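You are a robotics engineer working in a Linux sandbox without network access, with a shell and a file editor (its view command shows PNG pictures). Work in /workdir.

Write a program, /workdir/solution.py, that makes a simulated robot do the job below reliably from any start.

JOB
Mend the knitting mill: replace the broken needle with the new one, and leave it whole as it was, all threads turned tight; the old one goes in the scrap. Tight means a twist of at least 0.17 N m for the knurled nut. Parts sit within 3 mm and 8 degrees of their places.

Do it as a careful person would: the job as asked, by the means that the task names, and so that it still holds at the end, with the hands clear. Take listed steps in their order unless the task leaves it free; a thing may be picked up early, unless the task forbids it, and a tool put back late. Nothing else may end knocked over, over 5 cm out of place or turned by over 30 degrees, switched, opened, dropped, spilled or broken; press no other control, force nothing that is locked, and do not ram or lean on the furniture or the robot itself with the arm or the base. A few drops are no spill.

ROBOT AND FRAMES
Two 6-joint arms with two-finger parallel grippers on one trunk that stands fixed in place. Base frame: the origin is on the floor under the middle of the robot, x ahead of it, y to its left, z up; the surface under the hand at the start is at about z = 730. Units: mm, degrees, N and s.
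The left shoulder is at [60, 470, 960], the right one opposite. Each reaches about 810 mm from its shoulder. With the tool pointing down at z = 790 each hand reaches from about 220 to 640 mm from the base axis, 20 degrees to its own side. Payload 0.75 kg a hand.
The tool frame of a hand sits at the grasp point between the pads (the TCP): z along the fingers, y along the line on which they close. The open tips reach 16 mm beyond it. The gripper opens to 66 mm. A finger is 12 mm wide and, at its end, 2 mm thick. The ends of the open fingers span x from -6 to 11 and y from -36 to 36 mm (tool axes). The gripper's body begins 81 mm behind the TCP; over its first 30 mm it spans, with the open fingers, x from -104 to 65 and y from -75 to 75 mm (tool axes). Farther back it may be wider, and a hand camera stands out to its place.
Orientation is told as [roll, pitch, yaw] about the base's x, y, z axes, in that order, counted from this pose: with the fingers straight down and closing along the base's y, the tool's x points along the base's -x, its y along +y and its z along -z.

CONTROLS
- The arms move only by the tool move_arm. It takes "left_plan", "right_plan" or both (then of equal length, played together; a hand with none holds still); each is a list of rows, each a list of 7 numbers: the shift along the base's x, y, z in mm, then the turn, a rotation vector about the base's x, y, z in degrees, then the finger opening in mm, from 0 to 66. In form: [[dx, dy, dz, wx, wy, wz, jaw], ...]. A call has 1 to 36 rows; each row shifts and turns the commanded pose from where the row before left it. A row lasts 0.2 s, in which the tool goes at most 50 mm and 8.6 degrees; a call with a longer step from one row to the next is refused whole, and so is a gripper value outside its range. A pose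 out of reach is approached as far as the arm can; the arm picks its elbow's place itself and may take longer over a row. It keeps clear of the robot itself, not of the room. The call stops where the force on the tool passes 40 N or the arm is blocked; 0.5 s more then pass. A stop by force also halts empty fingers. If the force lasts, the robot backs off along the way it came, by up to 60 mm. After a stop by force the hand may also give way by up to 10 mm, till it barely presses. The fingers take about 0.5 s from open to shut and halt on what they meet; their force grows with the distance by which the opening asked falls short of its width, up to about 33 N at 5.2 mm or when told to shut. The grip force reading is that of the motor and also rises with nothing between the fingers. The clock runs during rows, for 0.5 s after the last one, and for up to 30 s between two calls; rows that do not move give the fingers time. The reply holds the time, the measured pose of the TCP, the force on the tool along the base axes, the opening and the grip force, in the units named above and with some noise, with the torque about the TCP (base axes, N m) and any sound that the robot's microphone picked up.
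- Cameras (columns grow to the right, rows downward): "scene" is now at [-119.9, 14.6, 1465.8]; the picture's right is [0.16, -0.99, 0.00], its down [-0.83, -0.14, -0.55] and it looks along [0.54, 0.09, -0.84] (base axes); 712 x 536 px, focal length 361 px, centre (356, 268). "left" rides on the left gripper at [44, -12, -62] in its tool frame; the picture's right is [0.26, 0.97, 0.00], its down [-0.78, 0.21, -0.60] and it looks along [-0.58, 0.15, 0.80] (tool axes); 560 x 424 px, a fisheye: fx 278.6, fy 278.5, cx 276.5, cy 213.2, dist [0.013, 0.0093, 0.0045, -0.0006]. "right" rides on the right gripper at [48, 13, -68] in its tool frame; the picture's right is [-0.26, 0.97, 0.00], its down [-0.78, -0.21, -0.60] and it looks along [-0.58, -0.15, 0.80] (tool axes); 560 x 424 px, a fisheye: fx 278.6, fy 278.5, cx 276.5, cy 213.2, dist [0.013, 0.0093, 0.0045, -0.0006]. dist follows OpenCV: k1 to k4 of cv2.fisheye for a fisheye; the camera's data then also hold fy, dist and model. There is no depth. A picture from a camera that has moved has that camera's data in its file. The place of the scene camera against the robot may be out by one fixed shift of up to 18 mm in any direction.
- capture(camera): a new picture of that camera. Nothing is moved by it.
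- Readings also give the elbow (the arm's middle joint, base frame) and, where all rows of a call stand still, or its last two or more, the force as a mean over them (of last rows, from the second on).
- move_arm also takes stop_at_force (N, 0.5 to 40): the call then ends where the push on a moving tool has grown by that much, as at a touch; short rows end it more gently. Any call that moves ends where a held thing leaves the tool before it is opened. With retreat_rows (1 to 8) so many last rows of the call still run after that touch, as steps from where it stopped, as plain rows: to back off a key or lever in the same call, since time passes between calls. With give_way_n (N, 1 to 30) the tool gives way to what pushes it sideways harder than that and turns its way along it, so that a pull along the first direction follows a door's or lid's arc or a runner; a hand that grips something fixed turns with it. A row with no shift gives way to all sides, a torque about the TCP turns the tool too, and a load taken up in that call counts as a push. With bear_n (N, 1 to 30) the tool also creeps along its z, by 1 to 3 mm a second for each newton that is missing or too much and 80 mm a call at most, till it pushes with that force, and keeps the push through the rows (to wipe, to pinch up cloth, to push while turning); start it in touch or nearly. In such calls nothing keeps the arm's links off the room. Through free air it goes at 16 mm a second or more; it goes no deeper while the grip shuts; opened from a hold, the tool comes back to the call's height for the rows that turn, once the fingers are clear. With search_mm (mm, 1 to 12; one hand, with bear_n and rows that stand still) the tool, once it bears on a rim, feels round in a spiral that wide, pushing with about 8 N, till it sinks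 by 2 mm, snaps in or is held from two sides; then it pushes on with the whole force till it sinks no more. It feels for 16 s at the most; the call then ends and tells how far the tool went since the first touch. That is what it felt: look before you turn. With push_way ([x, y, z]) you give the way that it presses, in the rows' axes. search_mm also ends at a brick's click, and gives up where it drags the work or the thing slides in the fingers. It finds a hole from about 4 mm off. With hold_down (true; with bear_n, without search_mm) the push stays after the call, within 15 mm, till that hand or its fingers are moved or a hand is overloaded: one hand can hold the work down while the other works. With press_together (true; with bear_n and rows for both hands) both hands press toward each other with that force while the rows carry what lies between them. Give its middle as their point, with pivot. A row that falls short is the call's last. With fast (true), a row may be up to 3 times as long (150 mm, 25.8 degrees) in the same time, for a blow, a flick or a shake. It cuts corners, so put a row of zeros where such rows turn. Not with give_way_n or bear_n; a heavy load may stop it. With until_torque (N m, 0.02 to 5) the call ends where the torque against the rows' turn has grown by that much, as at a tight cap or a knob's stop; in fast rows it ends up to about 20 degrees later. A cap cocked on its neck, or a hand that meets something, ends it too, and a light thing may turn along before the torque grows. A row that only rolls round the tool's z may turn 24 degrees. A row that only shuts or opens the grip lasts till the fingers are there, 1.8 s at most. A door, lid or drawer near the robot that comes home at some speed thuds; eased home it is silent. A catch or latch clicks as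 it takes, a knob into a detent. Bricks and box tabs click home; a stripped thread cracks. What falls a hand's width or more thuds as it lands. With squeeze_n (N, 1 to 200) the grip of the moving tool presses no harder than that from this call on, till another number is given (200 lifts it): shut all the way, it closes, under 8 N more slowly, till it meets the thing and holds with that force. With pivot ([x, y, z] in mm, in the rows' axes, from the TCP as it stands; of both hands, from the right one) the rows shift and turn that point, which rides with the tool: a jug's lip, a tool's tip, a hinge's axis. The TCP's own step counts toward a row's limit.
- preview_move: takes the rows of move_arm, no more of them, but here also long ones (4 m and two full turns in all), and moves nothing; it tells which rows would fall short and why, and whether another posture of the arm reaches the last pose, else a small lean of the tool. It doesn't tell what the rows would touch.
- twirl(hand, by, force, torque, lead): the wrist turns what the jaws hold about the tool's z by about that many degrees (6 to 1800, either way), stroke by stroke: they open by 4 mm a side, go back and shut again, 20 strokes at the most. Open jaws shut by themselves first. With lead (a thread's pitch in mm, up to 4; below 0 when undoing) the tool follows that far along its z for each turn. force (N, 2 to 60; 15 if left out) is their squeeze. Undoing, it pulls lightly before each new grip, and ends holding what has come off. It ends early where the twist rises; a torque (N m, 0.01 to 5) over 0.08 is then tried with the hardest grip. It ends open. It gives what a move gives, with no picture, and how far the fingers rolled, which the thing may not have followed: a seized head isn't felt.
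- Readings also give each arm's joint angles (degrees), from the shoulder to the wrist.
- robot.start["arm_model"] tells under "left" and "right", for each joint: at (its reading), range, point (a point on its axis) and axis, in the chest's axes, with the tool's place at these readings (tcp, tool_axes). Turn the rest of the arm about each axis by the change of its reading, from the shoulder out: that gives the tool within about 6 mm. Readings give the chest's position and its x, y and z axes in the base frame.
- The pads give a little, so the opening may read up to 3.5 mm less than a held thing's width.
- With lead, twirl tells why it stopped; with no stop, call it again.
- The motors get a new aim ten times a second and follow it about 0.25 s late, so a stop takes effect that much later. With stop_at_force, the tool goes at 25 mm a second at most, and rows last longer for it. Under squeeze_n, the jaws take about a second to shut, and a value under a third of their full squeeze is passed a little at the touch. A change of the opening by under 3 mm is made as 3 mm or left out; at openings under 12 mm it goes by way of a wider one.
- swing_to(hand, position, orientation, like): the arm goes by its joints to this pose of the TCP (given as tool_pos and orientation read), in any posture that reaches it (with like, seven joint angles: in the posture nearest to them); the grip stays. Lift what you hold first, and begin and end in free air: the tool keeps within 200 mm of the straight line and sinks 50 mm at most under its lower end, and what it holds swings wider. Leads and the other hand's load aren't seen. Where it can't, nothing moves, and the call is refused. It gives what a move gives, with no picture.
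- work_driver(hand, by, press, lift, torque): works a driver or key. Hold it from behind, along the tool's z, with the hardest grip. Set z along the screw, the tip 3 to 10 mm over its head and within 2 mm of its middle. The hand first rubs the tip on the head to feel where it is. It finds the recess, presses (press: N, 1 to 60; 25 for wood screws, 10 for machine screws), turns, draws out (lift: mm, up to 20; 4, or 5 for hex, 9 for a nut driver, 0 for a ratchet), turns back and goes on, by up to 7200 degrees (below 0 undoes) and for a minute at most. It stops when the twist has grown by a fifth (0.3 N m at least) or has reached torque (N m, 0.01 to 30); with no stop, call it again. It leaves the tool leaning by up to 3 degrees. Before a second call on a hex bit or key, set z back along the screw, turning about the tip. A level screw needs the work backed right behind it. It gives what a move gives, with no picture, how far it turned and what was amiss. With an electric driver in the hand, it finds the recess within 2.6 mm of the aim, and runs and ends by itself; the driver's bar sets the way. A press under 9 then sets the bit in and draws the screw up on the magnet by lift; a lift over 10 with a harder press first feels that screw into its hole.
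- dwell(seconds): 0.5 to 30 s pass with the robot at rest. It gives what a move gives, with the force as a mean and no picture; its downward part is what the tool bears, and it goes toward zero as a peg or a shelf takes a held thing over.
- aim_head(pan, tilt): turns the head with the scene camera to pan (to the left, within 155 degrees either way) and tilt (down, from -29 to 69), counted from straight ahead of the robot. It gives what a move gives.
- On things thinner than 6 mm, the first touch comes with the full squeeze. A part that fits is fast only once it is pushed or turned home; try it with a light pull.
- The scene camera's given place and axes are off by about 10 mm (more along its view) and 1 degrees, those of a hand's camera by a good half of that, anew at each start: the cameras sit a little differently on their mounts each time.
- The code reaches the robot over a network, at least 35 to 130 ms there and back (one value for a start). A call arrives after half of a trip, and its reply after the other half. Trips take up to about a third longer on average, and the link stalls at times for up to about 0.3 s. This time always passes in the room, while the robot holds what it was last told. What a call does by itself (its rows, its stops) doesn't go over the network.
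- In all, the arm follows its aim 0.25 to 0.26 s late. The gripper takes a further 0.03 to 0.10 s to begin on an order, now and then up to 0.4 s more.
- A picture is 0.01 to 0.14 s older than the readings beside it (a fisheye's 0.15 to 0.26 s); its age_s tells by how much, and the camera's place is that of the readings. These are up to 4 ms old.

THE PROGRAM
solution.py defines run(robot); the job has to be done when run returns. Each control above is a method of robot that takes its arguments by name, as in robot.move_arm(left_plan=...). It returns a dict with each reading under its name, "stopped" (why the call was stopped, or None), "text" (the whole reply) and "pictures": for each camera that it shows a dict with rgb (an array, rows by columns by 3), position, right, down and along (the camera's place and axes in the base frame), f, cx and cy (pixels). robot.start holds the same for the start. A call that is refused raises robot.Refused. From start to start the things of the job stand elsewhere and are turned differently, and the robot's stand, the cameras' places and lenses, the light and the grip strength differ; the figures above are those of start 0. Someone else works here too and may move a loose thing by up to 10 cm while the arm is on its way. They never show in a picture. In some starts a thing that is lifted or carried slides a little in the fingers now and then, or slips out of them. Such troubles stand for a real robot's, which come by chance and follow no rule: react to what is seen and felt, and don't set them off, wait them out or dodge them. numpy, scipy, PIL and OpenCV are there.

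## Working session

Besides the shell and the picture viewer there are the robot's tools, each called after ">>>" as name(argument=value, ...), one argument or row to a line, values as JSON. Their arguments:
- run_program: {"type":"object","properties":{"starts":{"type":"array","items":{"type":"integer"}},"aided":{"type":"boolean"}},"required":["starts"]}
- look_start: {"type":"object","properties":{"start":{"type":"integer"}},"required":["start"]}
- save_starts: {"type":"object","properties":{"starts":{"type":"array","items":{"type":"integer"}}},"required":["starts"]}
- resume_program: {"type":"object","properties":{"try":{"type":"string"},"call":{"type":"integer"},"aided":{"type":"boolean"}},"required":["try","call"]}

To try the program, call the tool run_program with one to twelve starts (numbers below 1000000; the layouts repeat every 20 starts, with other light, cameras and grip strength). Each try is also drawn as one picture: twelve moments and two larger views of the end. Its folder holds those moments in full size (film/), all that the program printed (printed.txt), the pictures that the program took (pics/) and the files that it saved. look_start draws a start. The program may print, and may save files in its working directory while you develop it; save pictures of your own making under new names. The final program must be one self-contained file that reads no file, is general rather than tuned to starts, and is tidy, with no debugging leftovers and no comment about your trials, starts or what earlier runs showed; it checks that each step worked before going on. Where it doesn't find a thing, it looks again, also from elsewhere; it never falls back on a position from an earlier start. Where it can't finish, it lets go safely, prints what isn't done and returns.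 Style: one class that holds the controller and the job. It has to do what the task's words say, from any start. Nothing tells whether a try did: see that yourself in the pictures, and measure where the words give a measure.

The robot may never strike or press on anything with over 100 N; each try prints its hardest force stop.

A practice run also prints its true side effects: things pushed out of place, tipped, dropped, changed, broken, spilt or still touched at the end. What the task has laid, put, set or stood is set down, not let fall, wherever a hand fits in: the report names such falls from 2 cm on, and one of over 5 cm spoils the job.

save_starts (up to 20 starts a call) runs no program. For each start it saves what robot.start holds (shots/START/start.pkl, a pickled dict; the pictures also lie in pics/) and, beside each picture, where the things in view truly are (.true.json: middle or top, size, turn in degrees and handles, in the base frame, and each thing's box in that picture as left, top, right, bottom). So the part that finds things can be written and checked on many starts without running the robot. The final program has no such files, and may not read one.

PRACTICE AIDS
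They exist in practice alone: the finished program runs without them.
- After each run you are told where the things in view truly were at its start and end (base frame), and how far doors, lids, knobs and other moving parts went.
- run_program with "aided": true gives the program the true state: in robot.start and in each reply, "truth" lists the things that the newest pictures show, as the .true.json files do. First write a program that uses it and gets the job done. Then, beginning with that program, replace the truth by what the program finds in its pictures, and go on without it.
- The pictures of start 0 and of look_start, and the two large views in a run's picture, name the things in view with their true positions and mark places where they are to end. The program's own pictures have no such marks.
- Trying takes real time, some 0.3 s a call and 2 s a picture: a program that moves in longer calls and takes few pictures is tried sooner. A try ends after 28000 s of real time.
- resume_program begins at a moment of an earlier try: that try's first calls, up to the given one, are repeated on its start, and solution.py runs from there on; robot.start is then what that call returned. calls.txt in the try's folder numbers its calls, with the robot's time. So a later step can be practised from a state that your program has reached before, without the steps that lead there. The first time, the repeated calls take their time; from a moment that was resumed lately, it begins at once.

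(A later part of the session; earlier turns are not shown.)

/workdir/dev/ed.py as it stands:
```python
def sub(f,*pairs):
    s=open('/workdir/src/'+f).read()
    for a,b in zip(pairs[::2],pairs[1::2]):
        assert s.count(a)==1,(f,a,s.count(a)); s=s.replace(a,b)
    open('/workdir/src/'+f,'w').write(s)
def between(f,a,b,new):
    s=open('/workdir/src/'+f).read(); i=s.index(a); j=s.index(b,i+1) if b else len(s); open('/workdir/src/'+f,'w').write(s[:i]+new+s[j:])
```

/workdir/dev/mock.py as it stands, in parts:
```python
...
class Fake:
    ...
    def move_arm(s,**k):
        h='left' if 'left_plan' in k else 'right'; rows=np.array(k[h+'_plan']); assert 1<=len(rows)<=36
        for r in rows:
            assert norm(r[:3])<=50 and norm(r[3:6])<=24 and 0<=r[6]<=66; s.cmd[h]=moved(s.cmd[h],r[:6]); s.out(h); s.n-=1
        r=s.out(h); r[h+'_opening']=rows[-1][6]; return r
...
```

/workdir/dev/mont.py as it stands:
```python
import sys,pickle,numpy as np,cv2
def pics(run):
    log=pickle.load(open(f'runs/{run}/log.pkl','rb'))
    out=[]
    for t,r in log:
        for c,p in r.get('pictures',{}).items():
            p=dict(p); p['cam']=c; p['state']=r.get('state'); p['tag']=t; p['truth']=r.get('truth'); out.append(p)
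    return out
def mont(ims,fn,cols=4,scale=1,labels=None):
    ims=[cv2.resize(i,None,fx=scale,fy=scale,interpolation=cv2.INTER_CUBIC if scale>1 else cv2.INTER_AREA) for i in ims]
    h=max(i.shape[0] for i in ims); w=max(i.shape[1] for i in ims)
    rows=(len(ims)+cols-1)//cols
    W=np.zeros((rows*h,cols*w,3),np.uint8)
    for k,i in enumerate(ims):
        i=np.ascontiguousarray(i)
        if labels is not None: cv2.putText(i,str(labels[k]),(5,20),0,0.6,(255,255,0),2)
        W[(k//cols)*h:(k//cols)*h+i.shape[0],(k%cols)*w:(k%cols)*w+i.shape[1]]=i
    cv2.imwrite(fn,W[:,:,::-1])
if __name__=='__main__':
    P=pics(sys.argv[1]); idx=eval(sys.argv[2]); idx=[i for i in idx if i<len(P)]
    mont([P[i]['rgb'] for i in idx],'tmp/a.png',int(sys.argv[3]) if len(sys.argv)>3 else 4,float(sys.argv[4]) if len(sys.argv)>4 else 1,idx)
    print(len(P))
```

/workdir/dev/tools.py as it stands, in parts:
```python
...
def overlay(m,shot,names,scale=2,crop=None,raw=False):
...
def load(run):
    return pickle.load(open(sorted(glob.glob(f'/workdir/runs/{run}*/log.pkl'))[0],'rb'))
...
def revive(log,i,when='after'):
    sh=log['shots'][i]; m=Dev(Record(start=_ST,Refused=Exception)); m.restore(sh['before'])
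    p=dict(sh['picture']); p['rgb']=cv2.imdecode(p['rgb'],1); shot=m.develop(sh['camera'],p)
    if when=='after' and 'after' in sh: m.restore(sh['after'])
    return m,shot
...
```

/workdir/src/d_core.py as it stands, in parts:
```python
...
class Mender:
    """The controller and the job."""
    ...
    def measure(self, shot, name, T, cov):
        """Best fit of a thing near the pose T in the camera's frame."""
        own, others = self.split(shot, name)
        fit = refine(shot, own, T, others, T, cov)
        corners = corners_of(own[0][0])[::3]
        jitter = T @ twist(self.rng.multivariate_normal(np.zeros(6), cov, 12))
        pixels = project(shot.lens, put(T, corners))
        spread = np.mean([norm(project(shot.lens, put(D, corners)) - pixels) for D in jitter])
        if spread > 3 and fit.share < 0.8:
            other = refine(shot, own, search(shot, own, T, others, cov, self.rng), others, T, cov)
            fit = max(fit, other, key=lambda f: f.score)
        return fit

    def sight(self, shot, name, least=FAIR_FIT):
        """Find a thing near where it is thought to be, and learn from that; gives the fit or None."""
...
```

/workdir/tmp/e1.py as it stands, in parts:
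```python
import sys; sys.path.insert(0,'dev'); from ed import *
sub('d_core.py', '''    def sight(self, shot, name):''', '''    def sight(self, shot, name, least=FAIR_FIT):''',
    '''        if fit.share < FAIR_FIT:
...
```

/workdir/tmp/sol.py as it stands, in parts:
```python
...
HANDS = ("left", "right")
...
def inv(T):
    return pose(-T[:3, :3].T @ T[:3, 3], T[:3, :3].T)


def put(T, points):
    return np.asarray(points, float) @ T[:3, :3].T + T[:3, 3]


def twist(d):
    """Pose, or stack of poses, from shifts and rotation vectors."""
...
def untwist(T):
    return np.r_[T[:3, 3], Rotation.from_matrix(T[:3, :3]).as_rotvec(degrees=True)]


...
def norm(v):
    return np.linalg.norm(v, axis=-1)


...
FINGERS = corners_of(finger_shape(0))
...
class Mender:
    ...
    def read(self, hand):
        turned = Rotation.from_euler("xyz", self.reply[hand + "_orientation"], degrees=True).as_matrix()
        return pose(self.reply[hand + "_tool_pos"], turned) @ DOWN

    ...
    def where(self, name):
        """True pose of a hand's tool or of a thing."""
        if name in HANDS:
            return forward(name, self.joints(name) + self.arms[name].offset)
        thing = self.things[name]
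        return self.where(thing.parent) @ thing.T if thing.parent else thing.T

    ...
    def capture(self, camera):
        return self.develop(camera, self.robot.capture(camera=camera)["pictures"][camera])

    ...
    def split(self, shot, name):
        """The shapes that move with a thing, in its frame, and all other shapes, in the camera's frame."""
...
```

View /workdir/tmp/a.png

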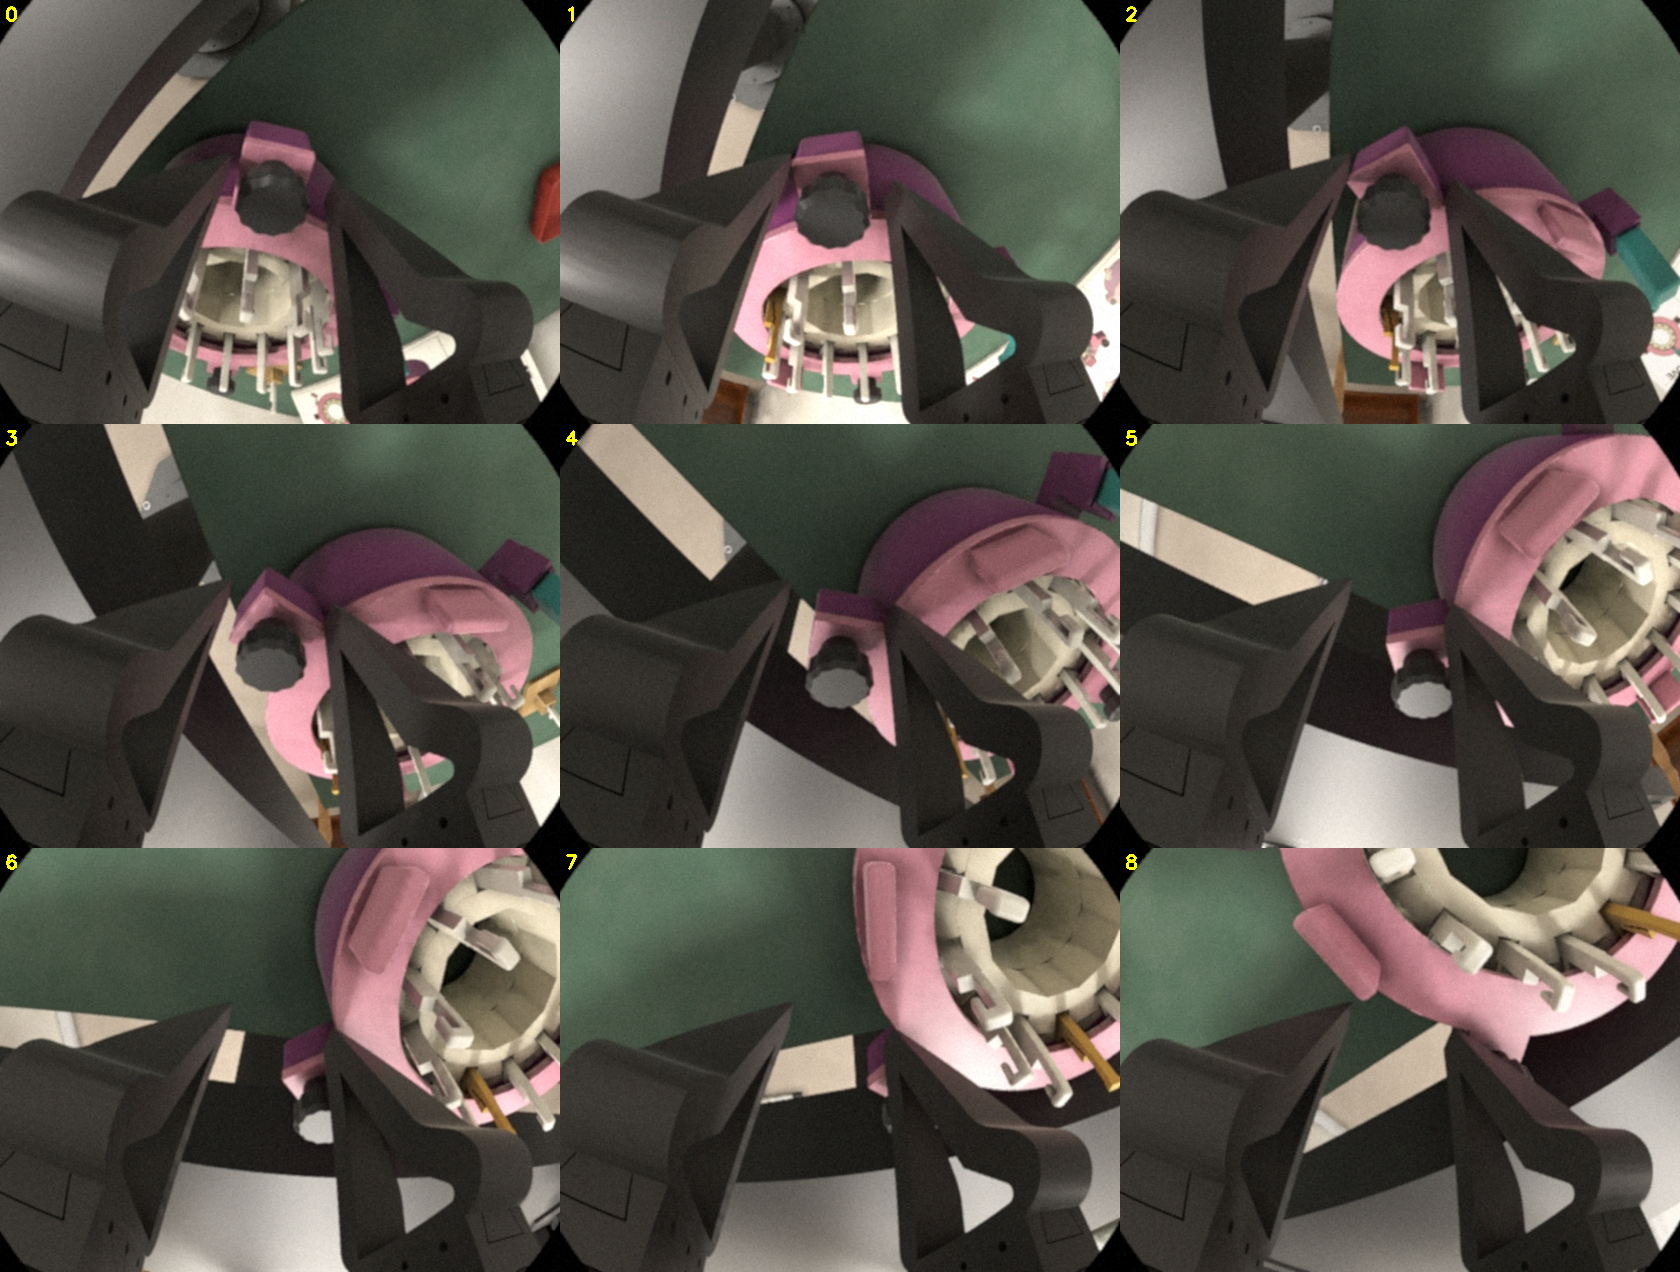

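```bash
cd /workdir && cat > dev/t67.py <<'EOF'
from tools import *
import re
for r in sorted(glob.glob('runs/03[67]_*/log.pkl')):
    run=r.split('/')[1]; log=load(run); txt=open(f'runs/{run}/notes.txt').read()
    pr=re.findall(r'press (\w+) (\d+) \[(.*?)\]',txt); out=[]; last=None
    for h,f,p in pr:
        z=float(p.split()[2])
        if f=='0': out.append('%s %.1f'%(h[0],z-(90 if z<110 else 126)))
    m,shot=revive(log,len(log['shots'])-1); m0,_=revive(log,0,'before')
    print(run[-3:],out,[ (h[0],untwist(inv(m0.eyes[h])@m.eyes[h])[:3].round(1).tolist(), m.eyes[h][:3,3].round(1).tolist()) for h in HANDS])
EOF
python dev/t67.py
```

```text
300 ['r 5.2', 'l 3.7'] [('l', [-7.9, 0.4, -15.7], [54.2, -21.9, -79.1]), ('r', [-7.1, 3.7, 4.6], [43.3, 5.9, -67.1])]
301 ['r 5.4', 'l 3.2'] [('l', [-1.8, 3.9, -3.2], [46.4, -14.0, -72.7]), ('r', [-1.8, -1.6, -1.5], [49.7, 12.6, -68.7])]
302 ['r 5.2', 'r 1.1'] [('l', [1.3, -2.2, 2.6], [48.8, -11.4, -64.2]), ('r', [-2.0, 2.5, -6.6], [49.6, 12.7, -75.1])]
303 ['r 4.6', 'l 1.7'] [('l', [-8.4, 1.5, 6.9], [40.9, -19.4, -62.8]), ('r', [-3.0, 7.3, -5.0], [45.6, 10.5, -76.7])]
304 ['l 5.2', 'r 2.0'] [('l', [-7.1, 6.8, -10.8], [47.4, -19.7, -80.3]), ('r', [-2.2, -6.1, -3.5], [54.8, 13.7, -67.6])]
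305 ['l 3.9', 'r 1.6'] [('l', [2.9, 3.4, -8.3], [51.1, -10.0, -76.0]), ('r', [-5.2, -6.6, 5.5], [50.6, 9.8, -59.8])]
306 ['l 4.4', 'r 4.5'] [('l', [-2.5, -2.2, 2.5], [48.1, -14.9, -64.5]), ('r', [0.9, -7.9, -11.6], [60.1, 18.3, -73.2])]
307 ['l 3.2', 'r 3.5'] [('l', [-6.3, -0.9, 6.5], [43.5, -18.0, -61.5]), ('r', [-2.7, 3.8, 1.4], [44.3, 10.2, -69.6])]
308 ['r 4.8', 'l 2.0'] [('l', [-3.2, 1.9, 9.6], [40.4, -13.7, -61.0]), ('r', [-2.2, 0.6, 4.8], [44.7, 11.3, -64.9])]
309 ['r 4.6', 'l 3.1'] [('l', [-2.3, -1.0, 4.9], [45.3, -14.2, -62.9]), ('r', [-5.5, 0.3, -4.3], [51.0, 9.2, -72.2])]
310 ['r 5.4', 'l 4.8'] [('l', [-1.8, -4.4, -3.7], [53.5, -15.6, -68.0]), ('r', [-12.6, 2.1, -8.8], [53.9, 2.8, -77.0])]
311 ['l 5.6', 'r 2.1'] [('l', [-4.6, 0.4, 5.4], [43.7, -16.1, -63.4]), ('r', [-5.9, -0.1, 1.5], [47.9, 8.2, -67.3])]
312 ['r 5.3', 'l 4.8'] [('l', [-1.7, -3.3, 7.1], [46.3, -13.6, -59.9]), ('r', [6.2, 0.3, -0.5], [45.5, 20.0, -69.1])]
313 ['r 5.5', 'l 1.7'] [('l', [-1.1, 0.6, 9.6], [42.3, -12.1, -60.3]), ('r', [-3.1, -5.5, -10.0], [57.8, 13.6, -73.2])]
314 ['r 5.3', 'l 1.7'] [('l', [0.9, -0.5, -6.0], [52.3, -12.1, -72.2]), ('r', [-0.8, -2.8, -8.0], [54.4, 15.0, -73.3])]
315 ['l 3.6', 'r 2.3'] [('l', [4.6, -1.5, -5.8], [53.9, -8.9, -71.2]), ('r', [1.2, 0.9, -5.3], [49.2, 15.9, -73.3])]
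316 ['l 3.2', 'r 3.7'] [('l', [1.3, -3.4, -9.1], [56.6, -13.3, -72.8]), ('r', [1.3, -0.1, 0.0], [47.3, 15.3, -68.6])]
317 ['l 4.4', 'r 2.2'] [('l', [-0.4, -0.7, 5.2], [46.0, -11.9, -62.9]), ('r', [-0.4, -3.7, -2.1], [51.5, 14.9, -68.2])]
318 ['r 4.7', 'r 3.1'] [('l', [1.1, -1.2, 1.4], [48.8, -11.1, -65.8]), ('r', [-1.2, 0.1, -2.2], [49.1, 13.2, -70.3])]
319 ['r 5.1', 'l 3.8', 'l 3.1'] [('l', [0.6, 5.7, 4.3], [41.7, -10.1, -67.5]), ('r', [-6.4, 1.3, 4.0], [45.5, 7.1, -66.0])]
322 ['r 4.7', 'r 1.7'] [('l', [-5.0, 1.1, -4.5], [48.7, -17.7, -71.8]), ('r', [-4.5, 1.9, -2.0], [48.2, 9.5, -71.1])]
327 ['l 3.2', 'r 3.8'] [('l', [1.9, -2.0, 10.8], [44.1, -9.2, -57.6]), ('r', [-8.6, 6.0, 2.3], [43.5, 4.1, -70.3])]
331 ['l 5.7', 'l 3.2'] [('l', [2.7, 0.6, 5.5], [45.6, -9.0, -63.3]), ('r', [0.2, 1.9, 9.8], [40.3, 12.2, -61.5])]
342 ['r 4.6', 'r 2.2'] [('l', [2.1, -0.5, 1.7], [48.2, -9.9, -65.9]), ('r', [-6.0, -3.2, -10.0], [57.3, 10.7, -74.6])]
```

```bash
cd /workdir && cat > solution.py <<'EOF'
import cv2
def run(robot):
    z=[0]*6+[38]
    def go(tag,rows):
        r=robot.move_arm(left_plan=rows+[z,z])
        print(tag,r["left_tool_pos"],r["left_orientation"],r["left_contact_force"],r["left_opening"],[(t.get("centre") or t.get("top")) for t in r.get("truth",[]) if "nut" in t["name"]])
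    go('up',[[0,0,15,0,0,0,38]])
    go('roll',[[0,0,0,-1.35,-0.4,-22.3,38]]*4)
    for i in range(9):
        go(i,[[0,0,-3,0,0,0,38]])
        if i in (3,5,8): cv2.imwrite(f"s{i}.png", robot.capture(camera="left")["pictures"]["left"]["rgb"][...,::-1])
    cv2.imwrite(f"s9.png", robot.capture(camera="scene")["pictures"]["scene"]["rgb"][...,::-1])
EOF
```

```text
(no output)
```

>>> resume_program(
  try="037_start318",
  call=66,
  aided=true,
)

```text
start 318: the program ran to its end; ended at 142 s after 15 calls; force stops 0; side effects: mill ring is still touched; picture: runs/039_start318/film.png
truly, at the start (base frame, mm): knitting mill middle [293.0, -32.0, 779.0], turned -53.0 degrees; needle middle [323.0, -77.0, 816.0], turned -53.0 degrees; needle middle [340.0, -55.0, 816.0], turned -23.0 degrees; needle middle [344.0, -27.0, 816.0], turned 7.0 degrees; needle middle [333.0, -1.0, 816.0], turned 37.0 degrees; needle middle [311.0, 16.0, 816.0], turned 67.0 degrees; needle middle [283.0, 20.0, 816.0], turned 97.0 degrees; needle middle [258.0, 9.0, 816.0], turned 127.0 degrees; needle middle [240.0, -13.0, 816.0], turned 157.0 degrees; needle middle [532.0, -215.0, 774.0], turned -79.0 degrees; needle middle [247.0, -67.0, 816.0], turned -143.0 degrees; needle middle [269.0, -84.0, 816.0], turned -113.0 degrees; needle middle [297.0, -87.0, 816.0], turned -83.0 degrees; needle ring middle [290.0, -34.0, 828.0], turned -53.0 degrees; yarn guide middle [355.0, 15.0, 825.0], turned -53.0 degrees; knurled nut middle [233.0, 41.0, 830.0], turned -53.0 degrees
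truly, at the end (base frame, mm): knitting mill middle [293.0, -32.0, 779.0], turned -54.0 degrees; needle middle [322.0, -77.0, 816.0], turned -54.0 degrees; needle middle [340.0, -55.0, 816.0], turned -24.0 degrees; needle middle [344.0, -28.0, 816.0], turned 6.0 degrees; needle middle [334.0, -2.0, 816.0], turned 36.0 degrees; needle middle [312.0, 16.0, 816.0], turned 66.0 degrees; needle middle [285.0, 20.0, 816.0], turned 96.0 degrees; needle middle [259.0, 10.0, 816.0], turned 126.0 degrees; needle middle [241.0, -11.0, 816.0], turned 156.0 degrees; needle middle [532.0, -215.0, 774.0], turned -79.0 degrees; needle middle [247.0, -65.0, 816.0], turned -144.0 degrees; needle middle [268.0, -83.0, 816.0], turned -114.0 degrees; needle middle [296.0, -87.0, 816.0], turned -84.0 degrees; needle ring middle [290.0, -33.0, 828.0], turned -54.0 degrees; yarn guide middle [379.0, 11.0, 826.0], turned 38.0 degrees; knurled nut middle [235.0, 42.0, 830.0], turned -54.0 degrees
up [236.7, 53.8, 841.5] [-2.5, 3.4, -49.8] [-4.1, 7.0, -4.2] 37.8 [[235.0, 42.0, 830.0]]
roll [236.3, 52.9, 842.9] [-3.5, -2.5, -138.9] [0.5, 1.7, -3.7] 37.8 [[235.0, 42.0, 830.0]]
0 [237.3, 51.4, 842.9] [-3.0, -2.7, -138.9] [1.2, -0.2, 0.9] 37.8 [[235.0, 42.0, 830.0]]
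1 [237.9, 49.9, 842.7] [-2.6, -2.8, -139.0] [0.1, 0.7, 1.7] 37.8 [[235.0, 42.0, 830.0]]
2 [238.3, 48.9, 842.6] [-2.3, -2.9, -139.1] [1.3, -2.5, 3.6] 37.8 [[235.0, 42.0, 830.0]]
3 [239.0, 47.7, 842.9] [-1.9, -3.0, -139.1] [1.1, -1.6, 4.3] 37.8 [[235.0, 42.0, 830.0]]
4 [239.3, 46.8, 840.8] [-1.7, -3.0, -139.1] [1.9, -3.5, 5.6] 37.8 [[235.0, 42.0, 830.0]]
5 [239.4, 47.0, 838.4] [-1.6, -3.0, -139.1] [2.5, -4.8, 9.1] 37.5 [[235.0, 42.0, 830.0]]
6 [239.5, 46.7, 838.3] [-1.5, -3.0, -139.1] [2.4, -3.2, 12.2] 37.0 [[235.0, 42.0, 830.0]]
7 [239.8, 46.5, 838.3] [-1.4, -3.0, -139.1] [2.0, -1.0, 18.2] 36.4 [[235.0, 42.0, 830.0]]
8 [240.0, 46.1, 838.3] [-1.2, -3.1, -139.1] [0.8, -0.8, 21.6] 36.1 [[235.0, 42.0, 830.0]]
```

```bash
cd /workdir && rm -rf runs/039*/pics; cat > dev/t68.py <<'EOF'
from tools import *
import re
BOX=np.array([(x,y,16) for x in (-6,11) for y in (-3,3)])
for r in sorted(glob.glob('runs/03[67]_*/log.pkl')):
    run=r.split('/')[1]; log=load(run); txt=open(f'runs/{run}/notes.txt').read()
    pr=re.findall(r'(\d+) +\d+ +press (\w+) (\d+) \[(.*?)\]',txt); out=[]
    for k,(n,h,f,p) in enumerate(pr):
        if k and pr[k-1][2]=='0':
            n=int(n); i=max(i for i,s in enumerate(log['shots']) if s['n']<n)
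            m,_=revive(log,i); m.reply=[c for c in log['calls'] if c[0]==n][0][3]
            T=inv(m.where('mill'))@m.where(h); top=90 if T[2,3]<125 else 126
            out.append('%s F%s lean %3.0f x %5.2f: vis %.1f box %.1f'%(h[0],f,np.degrees(np.arccos(-T[2,2])),T[2,0],put(T,FINGERS)[:,2].min()-top,put(T,BOX)[:,2].min()-top))
    print(run[-3:],' | '.join(out))
EOF
python dev/t68.py; python - <<'EOF'
import sys,glob; sys.path.insert(0,'dev')
from tools import *
log=load('037_start318'); ims=[]
for i in (15,21):
    m,shot=revive(log,i); ims.append(overlay(m,shot,['left','mill'],3,raw=True)[250:950,500:1400])
for f in ('s5','s8'):
    ims.append(cv2.resize(cv2.imread(glob.glob(f'runs/039_start318/**/{f}.png',recursive=True)[0])[...,::-1],None,fx=3,fy=3,interpolation=cv2.INTER_CUBIC)[250:950,500:1400])
mont(ims,'tmp/a.png',2,1,[15,21,5,8])
EOF
```

```text
300 r F8 lean  65 x -0.91: vis 0.2 box -2.2 | l F4 lean  20 x -0.35: vis 1.4 box 0.5
301 r F8 lean  65 x -0.90: vis 0.7 box -1.6 | l F4 lean  20 x -0.35: vis 1.0 box 0.1
302 r F8 lean  50 x -0.76: vis 0.9 box -1.1 | r F4 lean   5 x -0.09: vis -0.5 box -0.7
303 r F8 lean  50 x -0.76: vis 0.2 box -1.8 | l F4 lean   5 x -0.10: vis 0.8 box 0.5
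304 l F8 lean  65 x -0.90: vis 0.4 box -2.0 | r F4 lean   5 x -0.09: vis 0.4 box 0.2
305 l F8 lean  35 x -0.43: vis 1.6 box 0.0 | r F4 lean   5 x -0.09: vis 0.4 box 0.2
306 l F8 lean  50 x -0.59: vis 0.2 box -1.9 | r F4 lean  21 x -0.35: vis 1.3 box 0.4
307 l F8 lean  35 x -0.45: vis -0.4 box -1.9 | r F4 lean  20 x -0.35: vis 0.6 box -0.3
308 r F8 lean  50 x -0.76: vis 0.7 box -1.3 | l F4 lean   5 x -0.09: vis 1.4 box 1.2
309 r F8 lean  50 x -0.60: vis 0.5 box -1.6 | l F4 lean  20 x -0.35: vis 0.1 box -0.8
310 r F8 lean  65 x -0.91: vis 0.0 box -2.4 | l F4 lean  35 x -0.58: vis 0.9 box -0.6
311 l F8 lean  65 x -0.91: vis 0.5 box -1.9 | r F4 lean   5 x -0.09: vis 0.7 box 0.5
312 r F8 lean  64 x -0.90: vis 0.1 box -2.2 | l F4 lean   6 x -0.10: vis 4.1 box 3.8
313 r F8 lean  65 x -0.90: vis 0.6 box -1.8 | l F4 lean   5 x -0.10: vis 0.0 box -0.2
314 r F8 lean  50 x -0.76: vis 1.1 box -0.9 | l F4 lean   5 x -0.09: vis -0.0 box -0.2
315 l F8 lean  35 x -0.43: vis 0.7 box -0.9 | r F4 lean   5 x -0.10: vis 1.7 box 1.5
316 l F8 lean  35 x -0.45: vis -0.2 box -1.8 | r F4 lean  20 x -0.35: vis 0.3 box -0.6
317 l F8 lean  50 x -0.58: vis 0.1 box -1.9 | r F4 lean   5 x -0.10: vis 0.2 box -0.1
318 r F8 lean  50 x -0.76: vis 0.3 box -1.7 | r F4 lean   6 x -0.10: vis 0.9 box 0.6
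319 r F8 lean  65 x -0.90: vis 0.3 box -2.0 | l F4 lean  20 x -0.35: vis 1.4 box 0.5 | l F4 lean  20 x -0.35: vis 0.3 box -0.6
322 r F8 lean  50 x -0.76: vis 0.3 box -1.7 | r F4 lean   5 x -0.09: vis 1.1 box 0.9
327 l F8 lean  35 x -0.44: vis -0.5 box -2.1 | r F4 lean  20 x -0.35: vis 1.1 box 0.2
331 l F8 lean  65 x -0.91: vis 0.8 box -1.6 | l F4 lean  20 x -0.35: vis 1.0 box 0.1
342 r F8 lean  50 x -0.77: vis 0.4 box -1.7 | r F4 lean   5 x -0.09: vis 0.2 box -0.0
```

View /workdir/tmp/a.png

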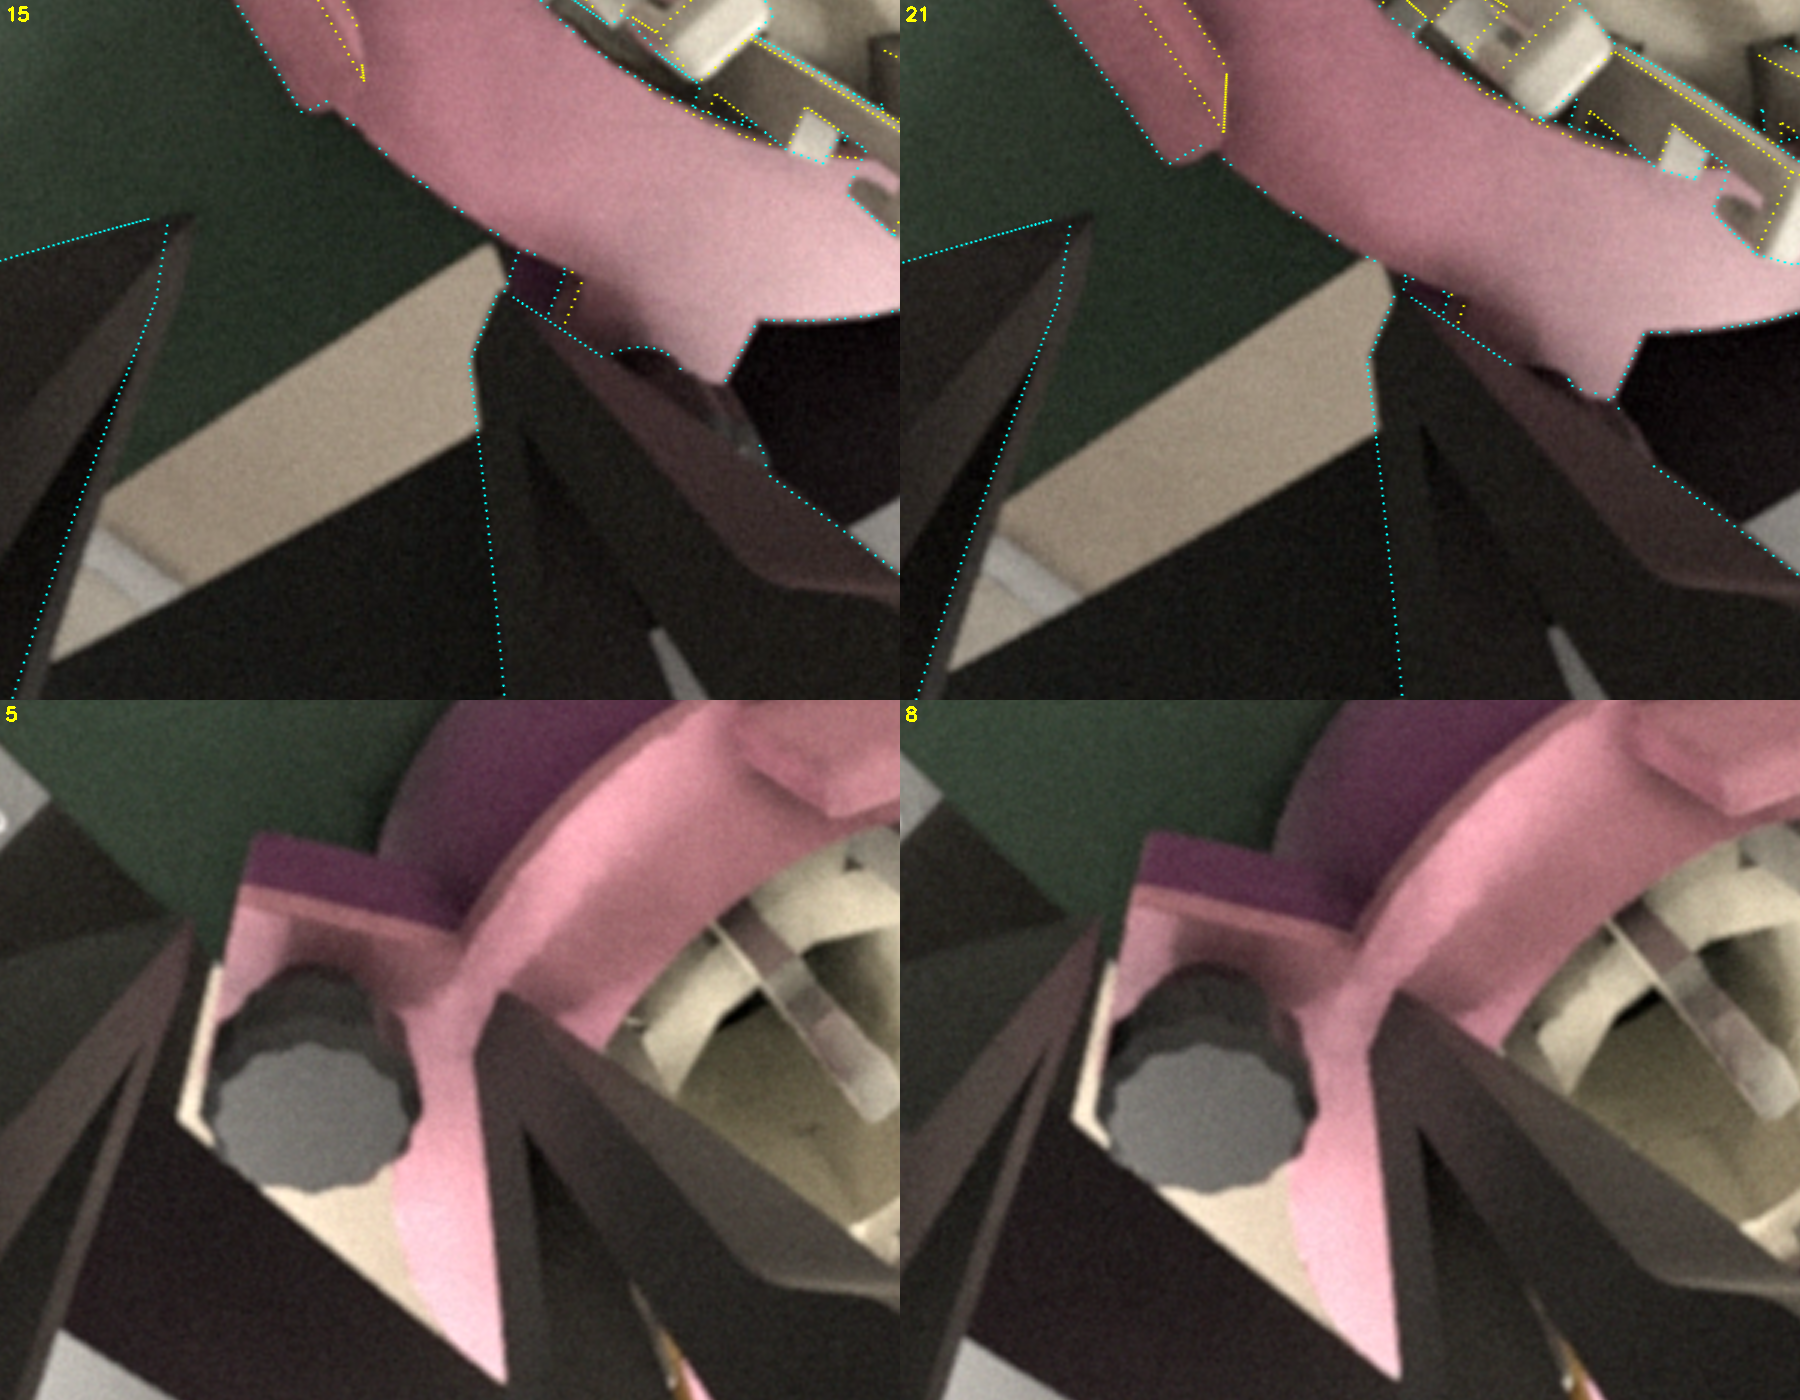

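```bash
cd /workdir && for r in runs/03[567]_*; do echo -n "${r: -3} "; grep -E "pic [0-9]+ (left left|right right) (True|False)" $r/notes.txt | awk '{printf "%s %s %s/%s | ", substr($5,1,1), substr($7,1,1), $8, $9}'; echo; done; python - <<'EOF'
import sys,glob; sys.path.insert(0,'dev')
from tools import *
ims=[]
for run in ('037_start318','037_start312'):
    log=load(run)
    for i in [i for i,s in enumerate(log['shots'][:9]) if s['camera']=='left'][:3]:
        m,shot=revive(log,i); ims.append(overlay(m,shot,['left'],1.15,raw=True))
mont(ims,'tmp/a.png',3,1,list(range(6)))
EOF
```

```text
200 l T 0.88/0.66 | r T 0.86/0.69 | l T 0.82/0.68 | l T 0.97/0.77 | r T 0.96/0.89 | r T 0.88/0.66 | 
201 l T 0.99/0.77 | r T 0.88/0.72 | l T 0.93/0.74 | l T 0.99/0.89 | r T 0.8/0.67 | r T 0.82/0.61 | 
202 l T 0.98/0.78 | r T 0.93/0.71 | l T 0.77/0.55 | l T 0.98/0.82 | r T 0.9/0.66 | r T 0.83/0.59 | 
205 l T 0.85/0.69 | r T 0.98/0.66 | l T 0.85/0.61 | l T 0.99/0.74 | r T 0.87/0.71 | r T 0.77/0.66 | 
207 l T 0.91/0.73 | r T 0.99/0.66 | l T 0.87/0.73 | l T 0.96/0.86 | r T 0.98/0.68 | r T 0.92/0.73 | 
208 l T 0.89/0.51 | r T 0.9/0.64 | l T 0.79/0.47 | l T 0.84/0.51 | r T 0.92/0.7 | r T 0.85/0.57 | 
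209 l T 0.87/0.69 | r T 0.88/0.66 | l T 0.95/0.63 | l T 0.95/0.72 | r T 0.87/0.73 | r T 0.86/0.62 | 
212 l T 0.97/0.66 | r T 0.89/0.67 | l T 0.8/0.64 | l T 0.98/0.69 | r T 0.86/0.72 | r T 0.82/0.64 | 
214 l T 1.0/0.8 | r T 0.94/0.73 | l T 0.84/0.77 | l T 0.98/0.9 | r T 0.92/0.8 | r T 0.89/0.51 | 
215 l T 0.89/0.65 | r T 0.93/0.67 | l T 0.85/0.6 | l T 0.96/0.7 | r T 0.95/0.64 | r T 0.89/0.62 | 
218 l T 0.93/0.73 | r T 0.99/0.69 | l T 0.79/0.63 | l T 0.99/0.81 | r T 0.92/0.8 | r T 0.88/0.52 | 
219 l T 0.95/0.64 | r T 0.92/0.67 | l T 0.92/0.75 | l T 0.95/0.8 | r T 0.88/0.76 | r T 0.84/0.67 | 
300 l T 0.97/0.78 | r T 0.9/0.72 | l T 0.96/0.71 | l T 0.95/0.88 | r T 0.93/0.85 | r T 0.89/0.62 | 
301 l T 0.91/0.67 | r T 0.97/0.78 | l T 0.87/0.66 | l T 0.98/0.83 | r T 0.88/0.73 | r T 0.81/0.7 | 
302 l T 0.93/0.72 | r T 0.98/0.72 | l T 0.82/0.49 | l T 0.99/0.73 | r T 0.94/0.72 | r T 0.9/0.61 | 
303 l T 0.89/0.7 | r T 0.98/0.69 | l T 0.95/0.63 | l T 1.0/0.72 | r T 0.84/0.62 | r T 0.87/0.66 | 
304 l T 0.95/0.78 | r T 1.0/0.68 | l T 0.94/0.63 | l T 0.99/0.8 | r T 0.97/0.87 | r T 0.85/0.61 | 
305 l T 0.94/0.71 | r T 0.99/0.7 | l T 0.79/0.6 | l T 1.0/0.74 | r T 0.86/0.77 | r T 0.84/0.63 | 
306 l T 0.92/0.76 | r T 0.95/0.74 | l T 0.83/0.72 | l T 0.99/0.82 | r T 0.9/0.75 | r T 0.93/0.84 | 
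307 l T 0.92/0.67 | r T 0.96/0.64 | l T 0.92/0.61 | l T 0.99/0.77 | r T 0.93/0.69 | r T 0.89/0.67 | 
308 l T 0.95/0.73 | r T 0.94/0.7 | l T 0.82/0.59 | l T 0.96/0.76 | r T 0.96/0.73 | r T 0.86/0.61 | 
309 l T 0.97/0.7 | r T 0.87/0.68 | l T 0.85/0.66 | l T 0.93/0.71 | r T 0.89/0.61 | r T 0.88/0.74 | 
310 l T 0.96/0.72 | r T 0.89/0.65 | l T 0.89/0.77 | l T 0.97/0.75 | r T 0.84/0.74 | r T 0.88/0.7 | 
311 l T 0.89/0.72 | r T 0.96/0.72 | l T 0.87/0.66 | l T 0.98/0.8 | r T 0.95/0.73 | r T 0.87/0.52 | 
312 l T 0.89/0.5 | r T 0.95/0.67 | l T 0.64/0.45 | l T 0.9/0.52 | r T 0.92/0.7 | r T 0.78/0.54 | 
313 l T 1.0/0.65 | r T 0.96/0.7 | l T 0.79/0.54 | l T 0.98/0.8 | r T 0.9/0.8 | r T 0.76/0.61 | 
314 l T 0.86/0.73 | r T 0.95/0.67 | l T 0.86/0.71 | l T 0.99/0.93 | r T 0.86/0.81 | r T 0.8/0.51 | 
315 l T 0.96/0.69 | r T 0.96/0.64 | l T 0.9/0.62 | l T 0.98/0.66 | r T 0.9/0.67 | r T 0.84/0.68 | 
316 l T 0.93/0.77 | r T 0.97/0.73 | l T 0.88/0.59 | l T 0.97/0.78 | r T 0.94/0.8 | r T 0.81/0.69 | 
317 l T 0.87/0.73 | r T 0.99/0.63 | l T 0.86/0.52 | l T 0.99/0.68 | r T 0.92/0.69 | r T 0.95/0.72 | 
318 l T 0.85/0.48 | r T 0.99/0.7 | l T 0.85/0.35 | l T 0.88/0.5 | r T 0.87/0.69 | r T 0.85/0.55 | 
319 l T 0.96/0.67 | r T 0.89/0.64 | l T 0.81/0.68 | l T 0.96/0.79 | r T 0.97/0.74 | r T 0.84/0.62 | 
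322 l T 0.98/0.77 | r T 1.0/0.7 | l T 0.8/0.56 | l T 0.99/0.82 | r T 0.97/0.74 | r T 0.88/0.58 | 
327 l T 0.94/0.71 | r T 0.91/0.71 | l T 0.89/0.66 | l T 0.98/0.83 | r T 0.96/0.75 | r T 0.88/0.65 | 
331 l T 0.89/0.65 | r T 0.95/0.78 | l T 0.86/0.66 | l T 0.96/0.75 | r T 0.92/0.73 | r T 0.87/0.48 | 
342 l T 0.95/0.75 | r T 1.0/0.72 | l T 0.85/0.55 | l T 0.99/0.79 | r T 0.95/0.78 | r T 0.88/0.7 | 
```

View /workdir/tmp/a.png

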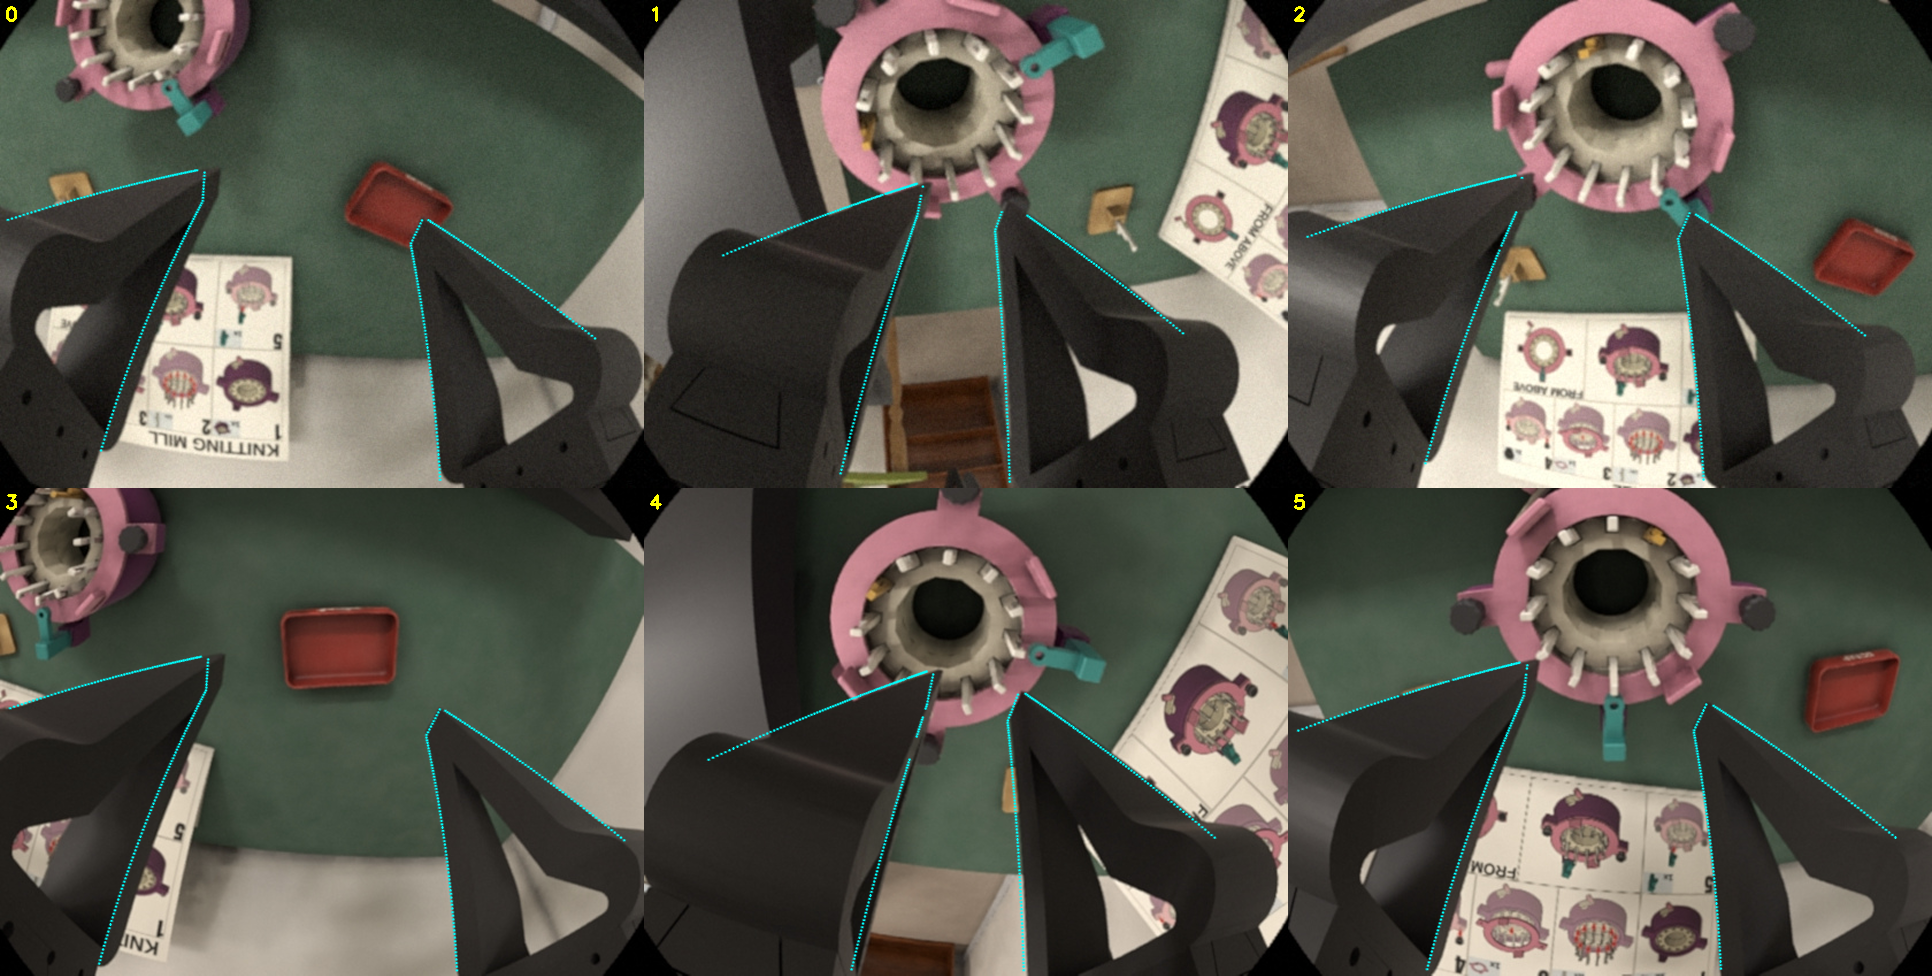

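```bash
cd /workdir && cp -r src tmp/src_037 && python - <<'EOF'
import sys; sys.path.insert(0,'dev')
from ed import *
sub('d_core.py',"        if spread > 3 and fit.share < 0.8:","        if spread > 3 and (fit.share < 0.8 or name in HANDS):")
EOF
cat > dev/t69.py <<'EOF'
from tools import *
runs=sorted(glob.glob('runs/03[2-7]_*/log.pkl'))
for r in runs[int(sys.argv[1])::2]:
    run=r.split('/')[1]; log=load(run); out=[]
    if log['shots'][0]['n']>3: continue
    for i,h in enumerate(HANDS):
        res=[]
        for seed in range(4):
            m,shot=revive(log,i,'before'); m.rng=np.random.default_rng(seed)
            if seed: m.eyes[h]=log['end']['eyes'][h]@twist(m.rng.normal(size=6)*[4,4,7,.5,.5,.5])
            f=Mender.sight(m,shot,h); res.append((f.score if f else 0,(m.eyes[h]@inv(log['end']['eyes'][h]))@[0,0,16,1]))
        out.append(h[0]+' '+' '.join('%.2f:%4.1f'%(s,norm(p[:3]-[0,0,16])) for s,p in res))
    print(run[:3],run[-3:],' | '.join(out),flush=True)
EOF
(python dev/t69.py 0 > tmp/o0.txt 2>&1 &  python dev/t69.py 1 > tmp/o1.txt 2>&1; wait); sort tmp/o0.txt tmp/o1.txt | cut -c1-220
```

```text
                             ~~~~^^^^^
           ~~~~~~~~~~~^^^^^^^^^^^^^^^^^^^^^^^^^^^^^^^^^^^^^^^^^^^^^^^^^^^^^^^^^^^^^^^^^^
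    exec(open('/workdir/dev/wrap.py').read())
    from tools import *
    return pickle.load(open(sorted(glob.glob(f'/workdir/runs/{run}*/log.pkl'))[0],'rb'))
    run=r.split('/')[1]; log=load(run); out=[]
    ~~~~^^^^^^^^^^^^^^^^^^^^^^^^^^^^^^^^^^^^^
  File "/workdir/dev/t69.py", line 1, in <module>
  File "/workdir/dev/t69.py", line 4, in <module>
  File "/workdir/dev/tools.py", line 20, in <module>
  File "/workdir/dev/tools.py", line 22, in load
  File "<string>", line 21, in <module>
032 111 l 0.74: 0.1 0.74: 0.1 0.74: 0.1 0.74: 0.1 | r 0.75: 0.2 0.75: 0.2 0.75: 0.2 0.75: 0.3
EOFError: Ran out of input
NameError: name 'Mender' is not defined
Traceback (most recent call last):
Traceback (most recent call last):
```

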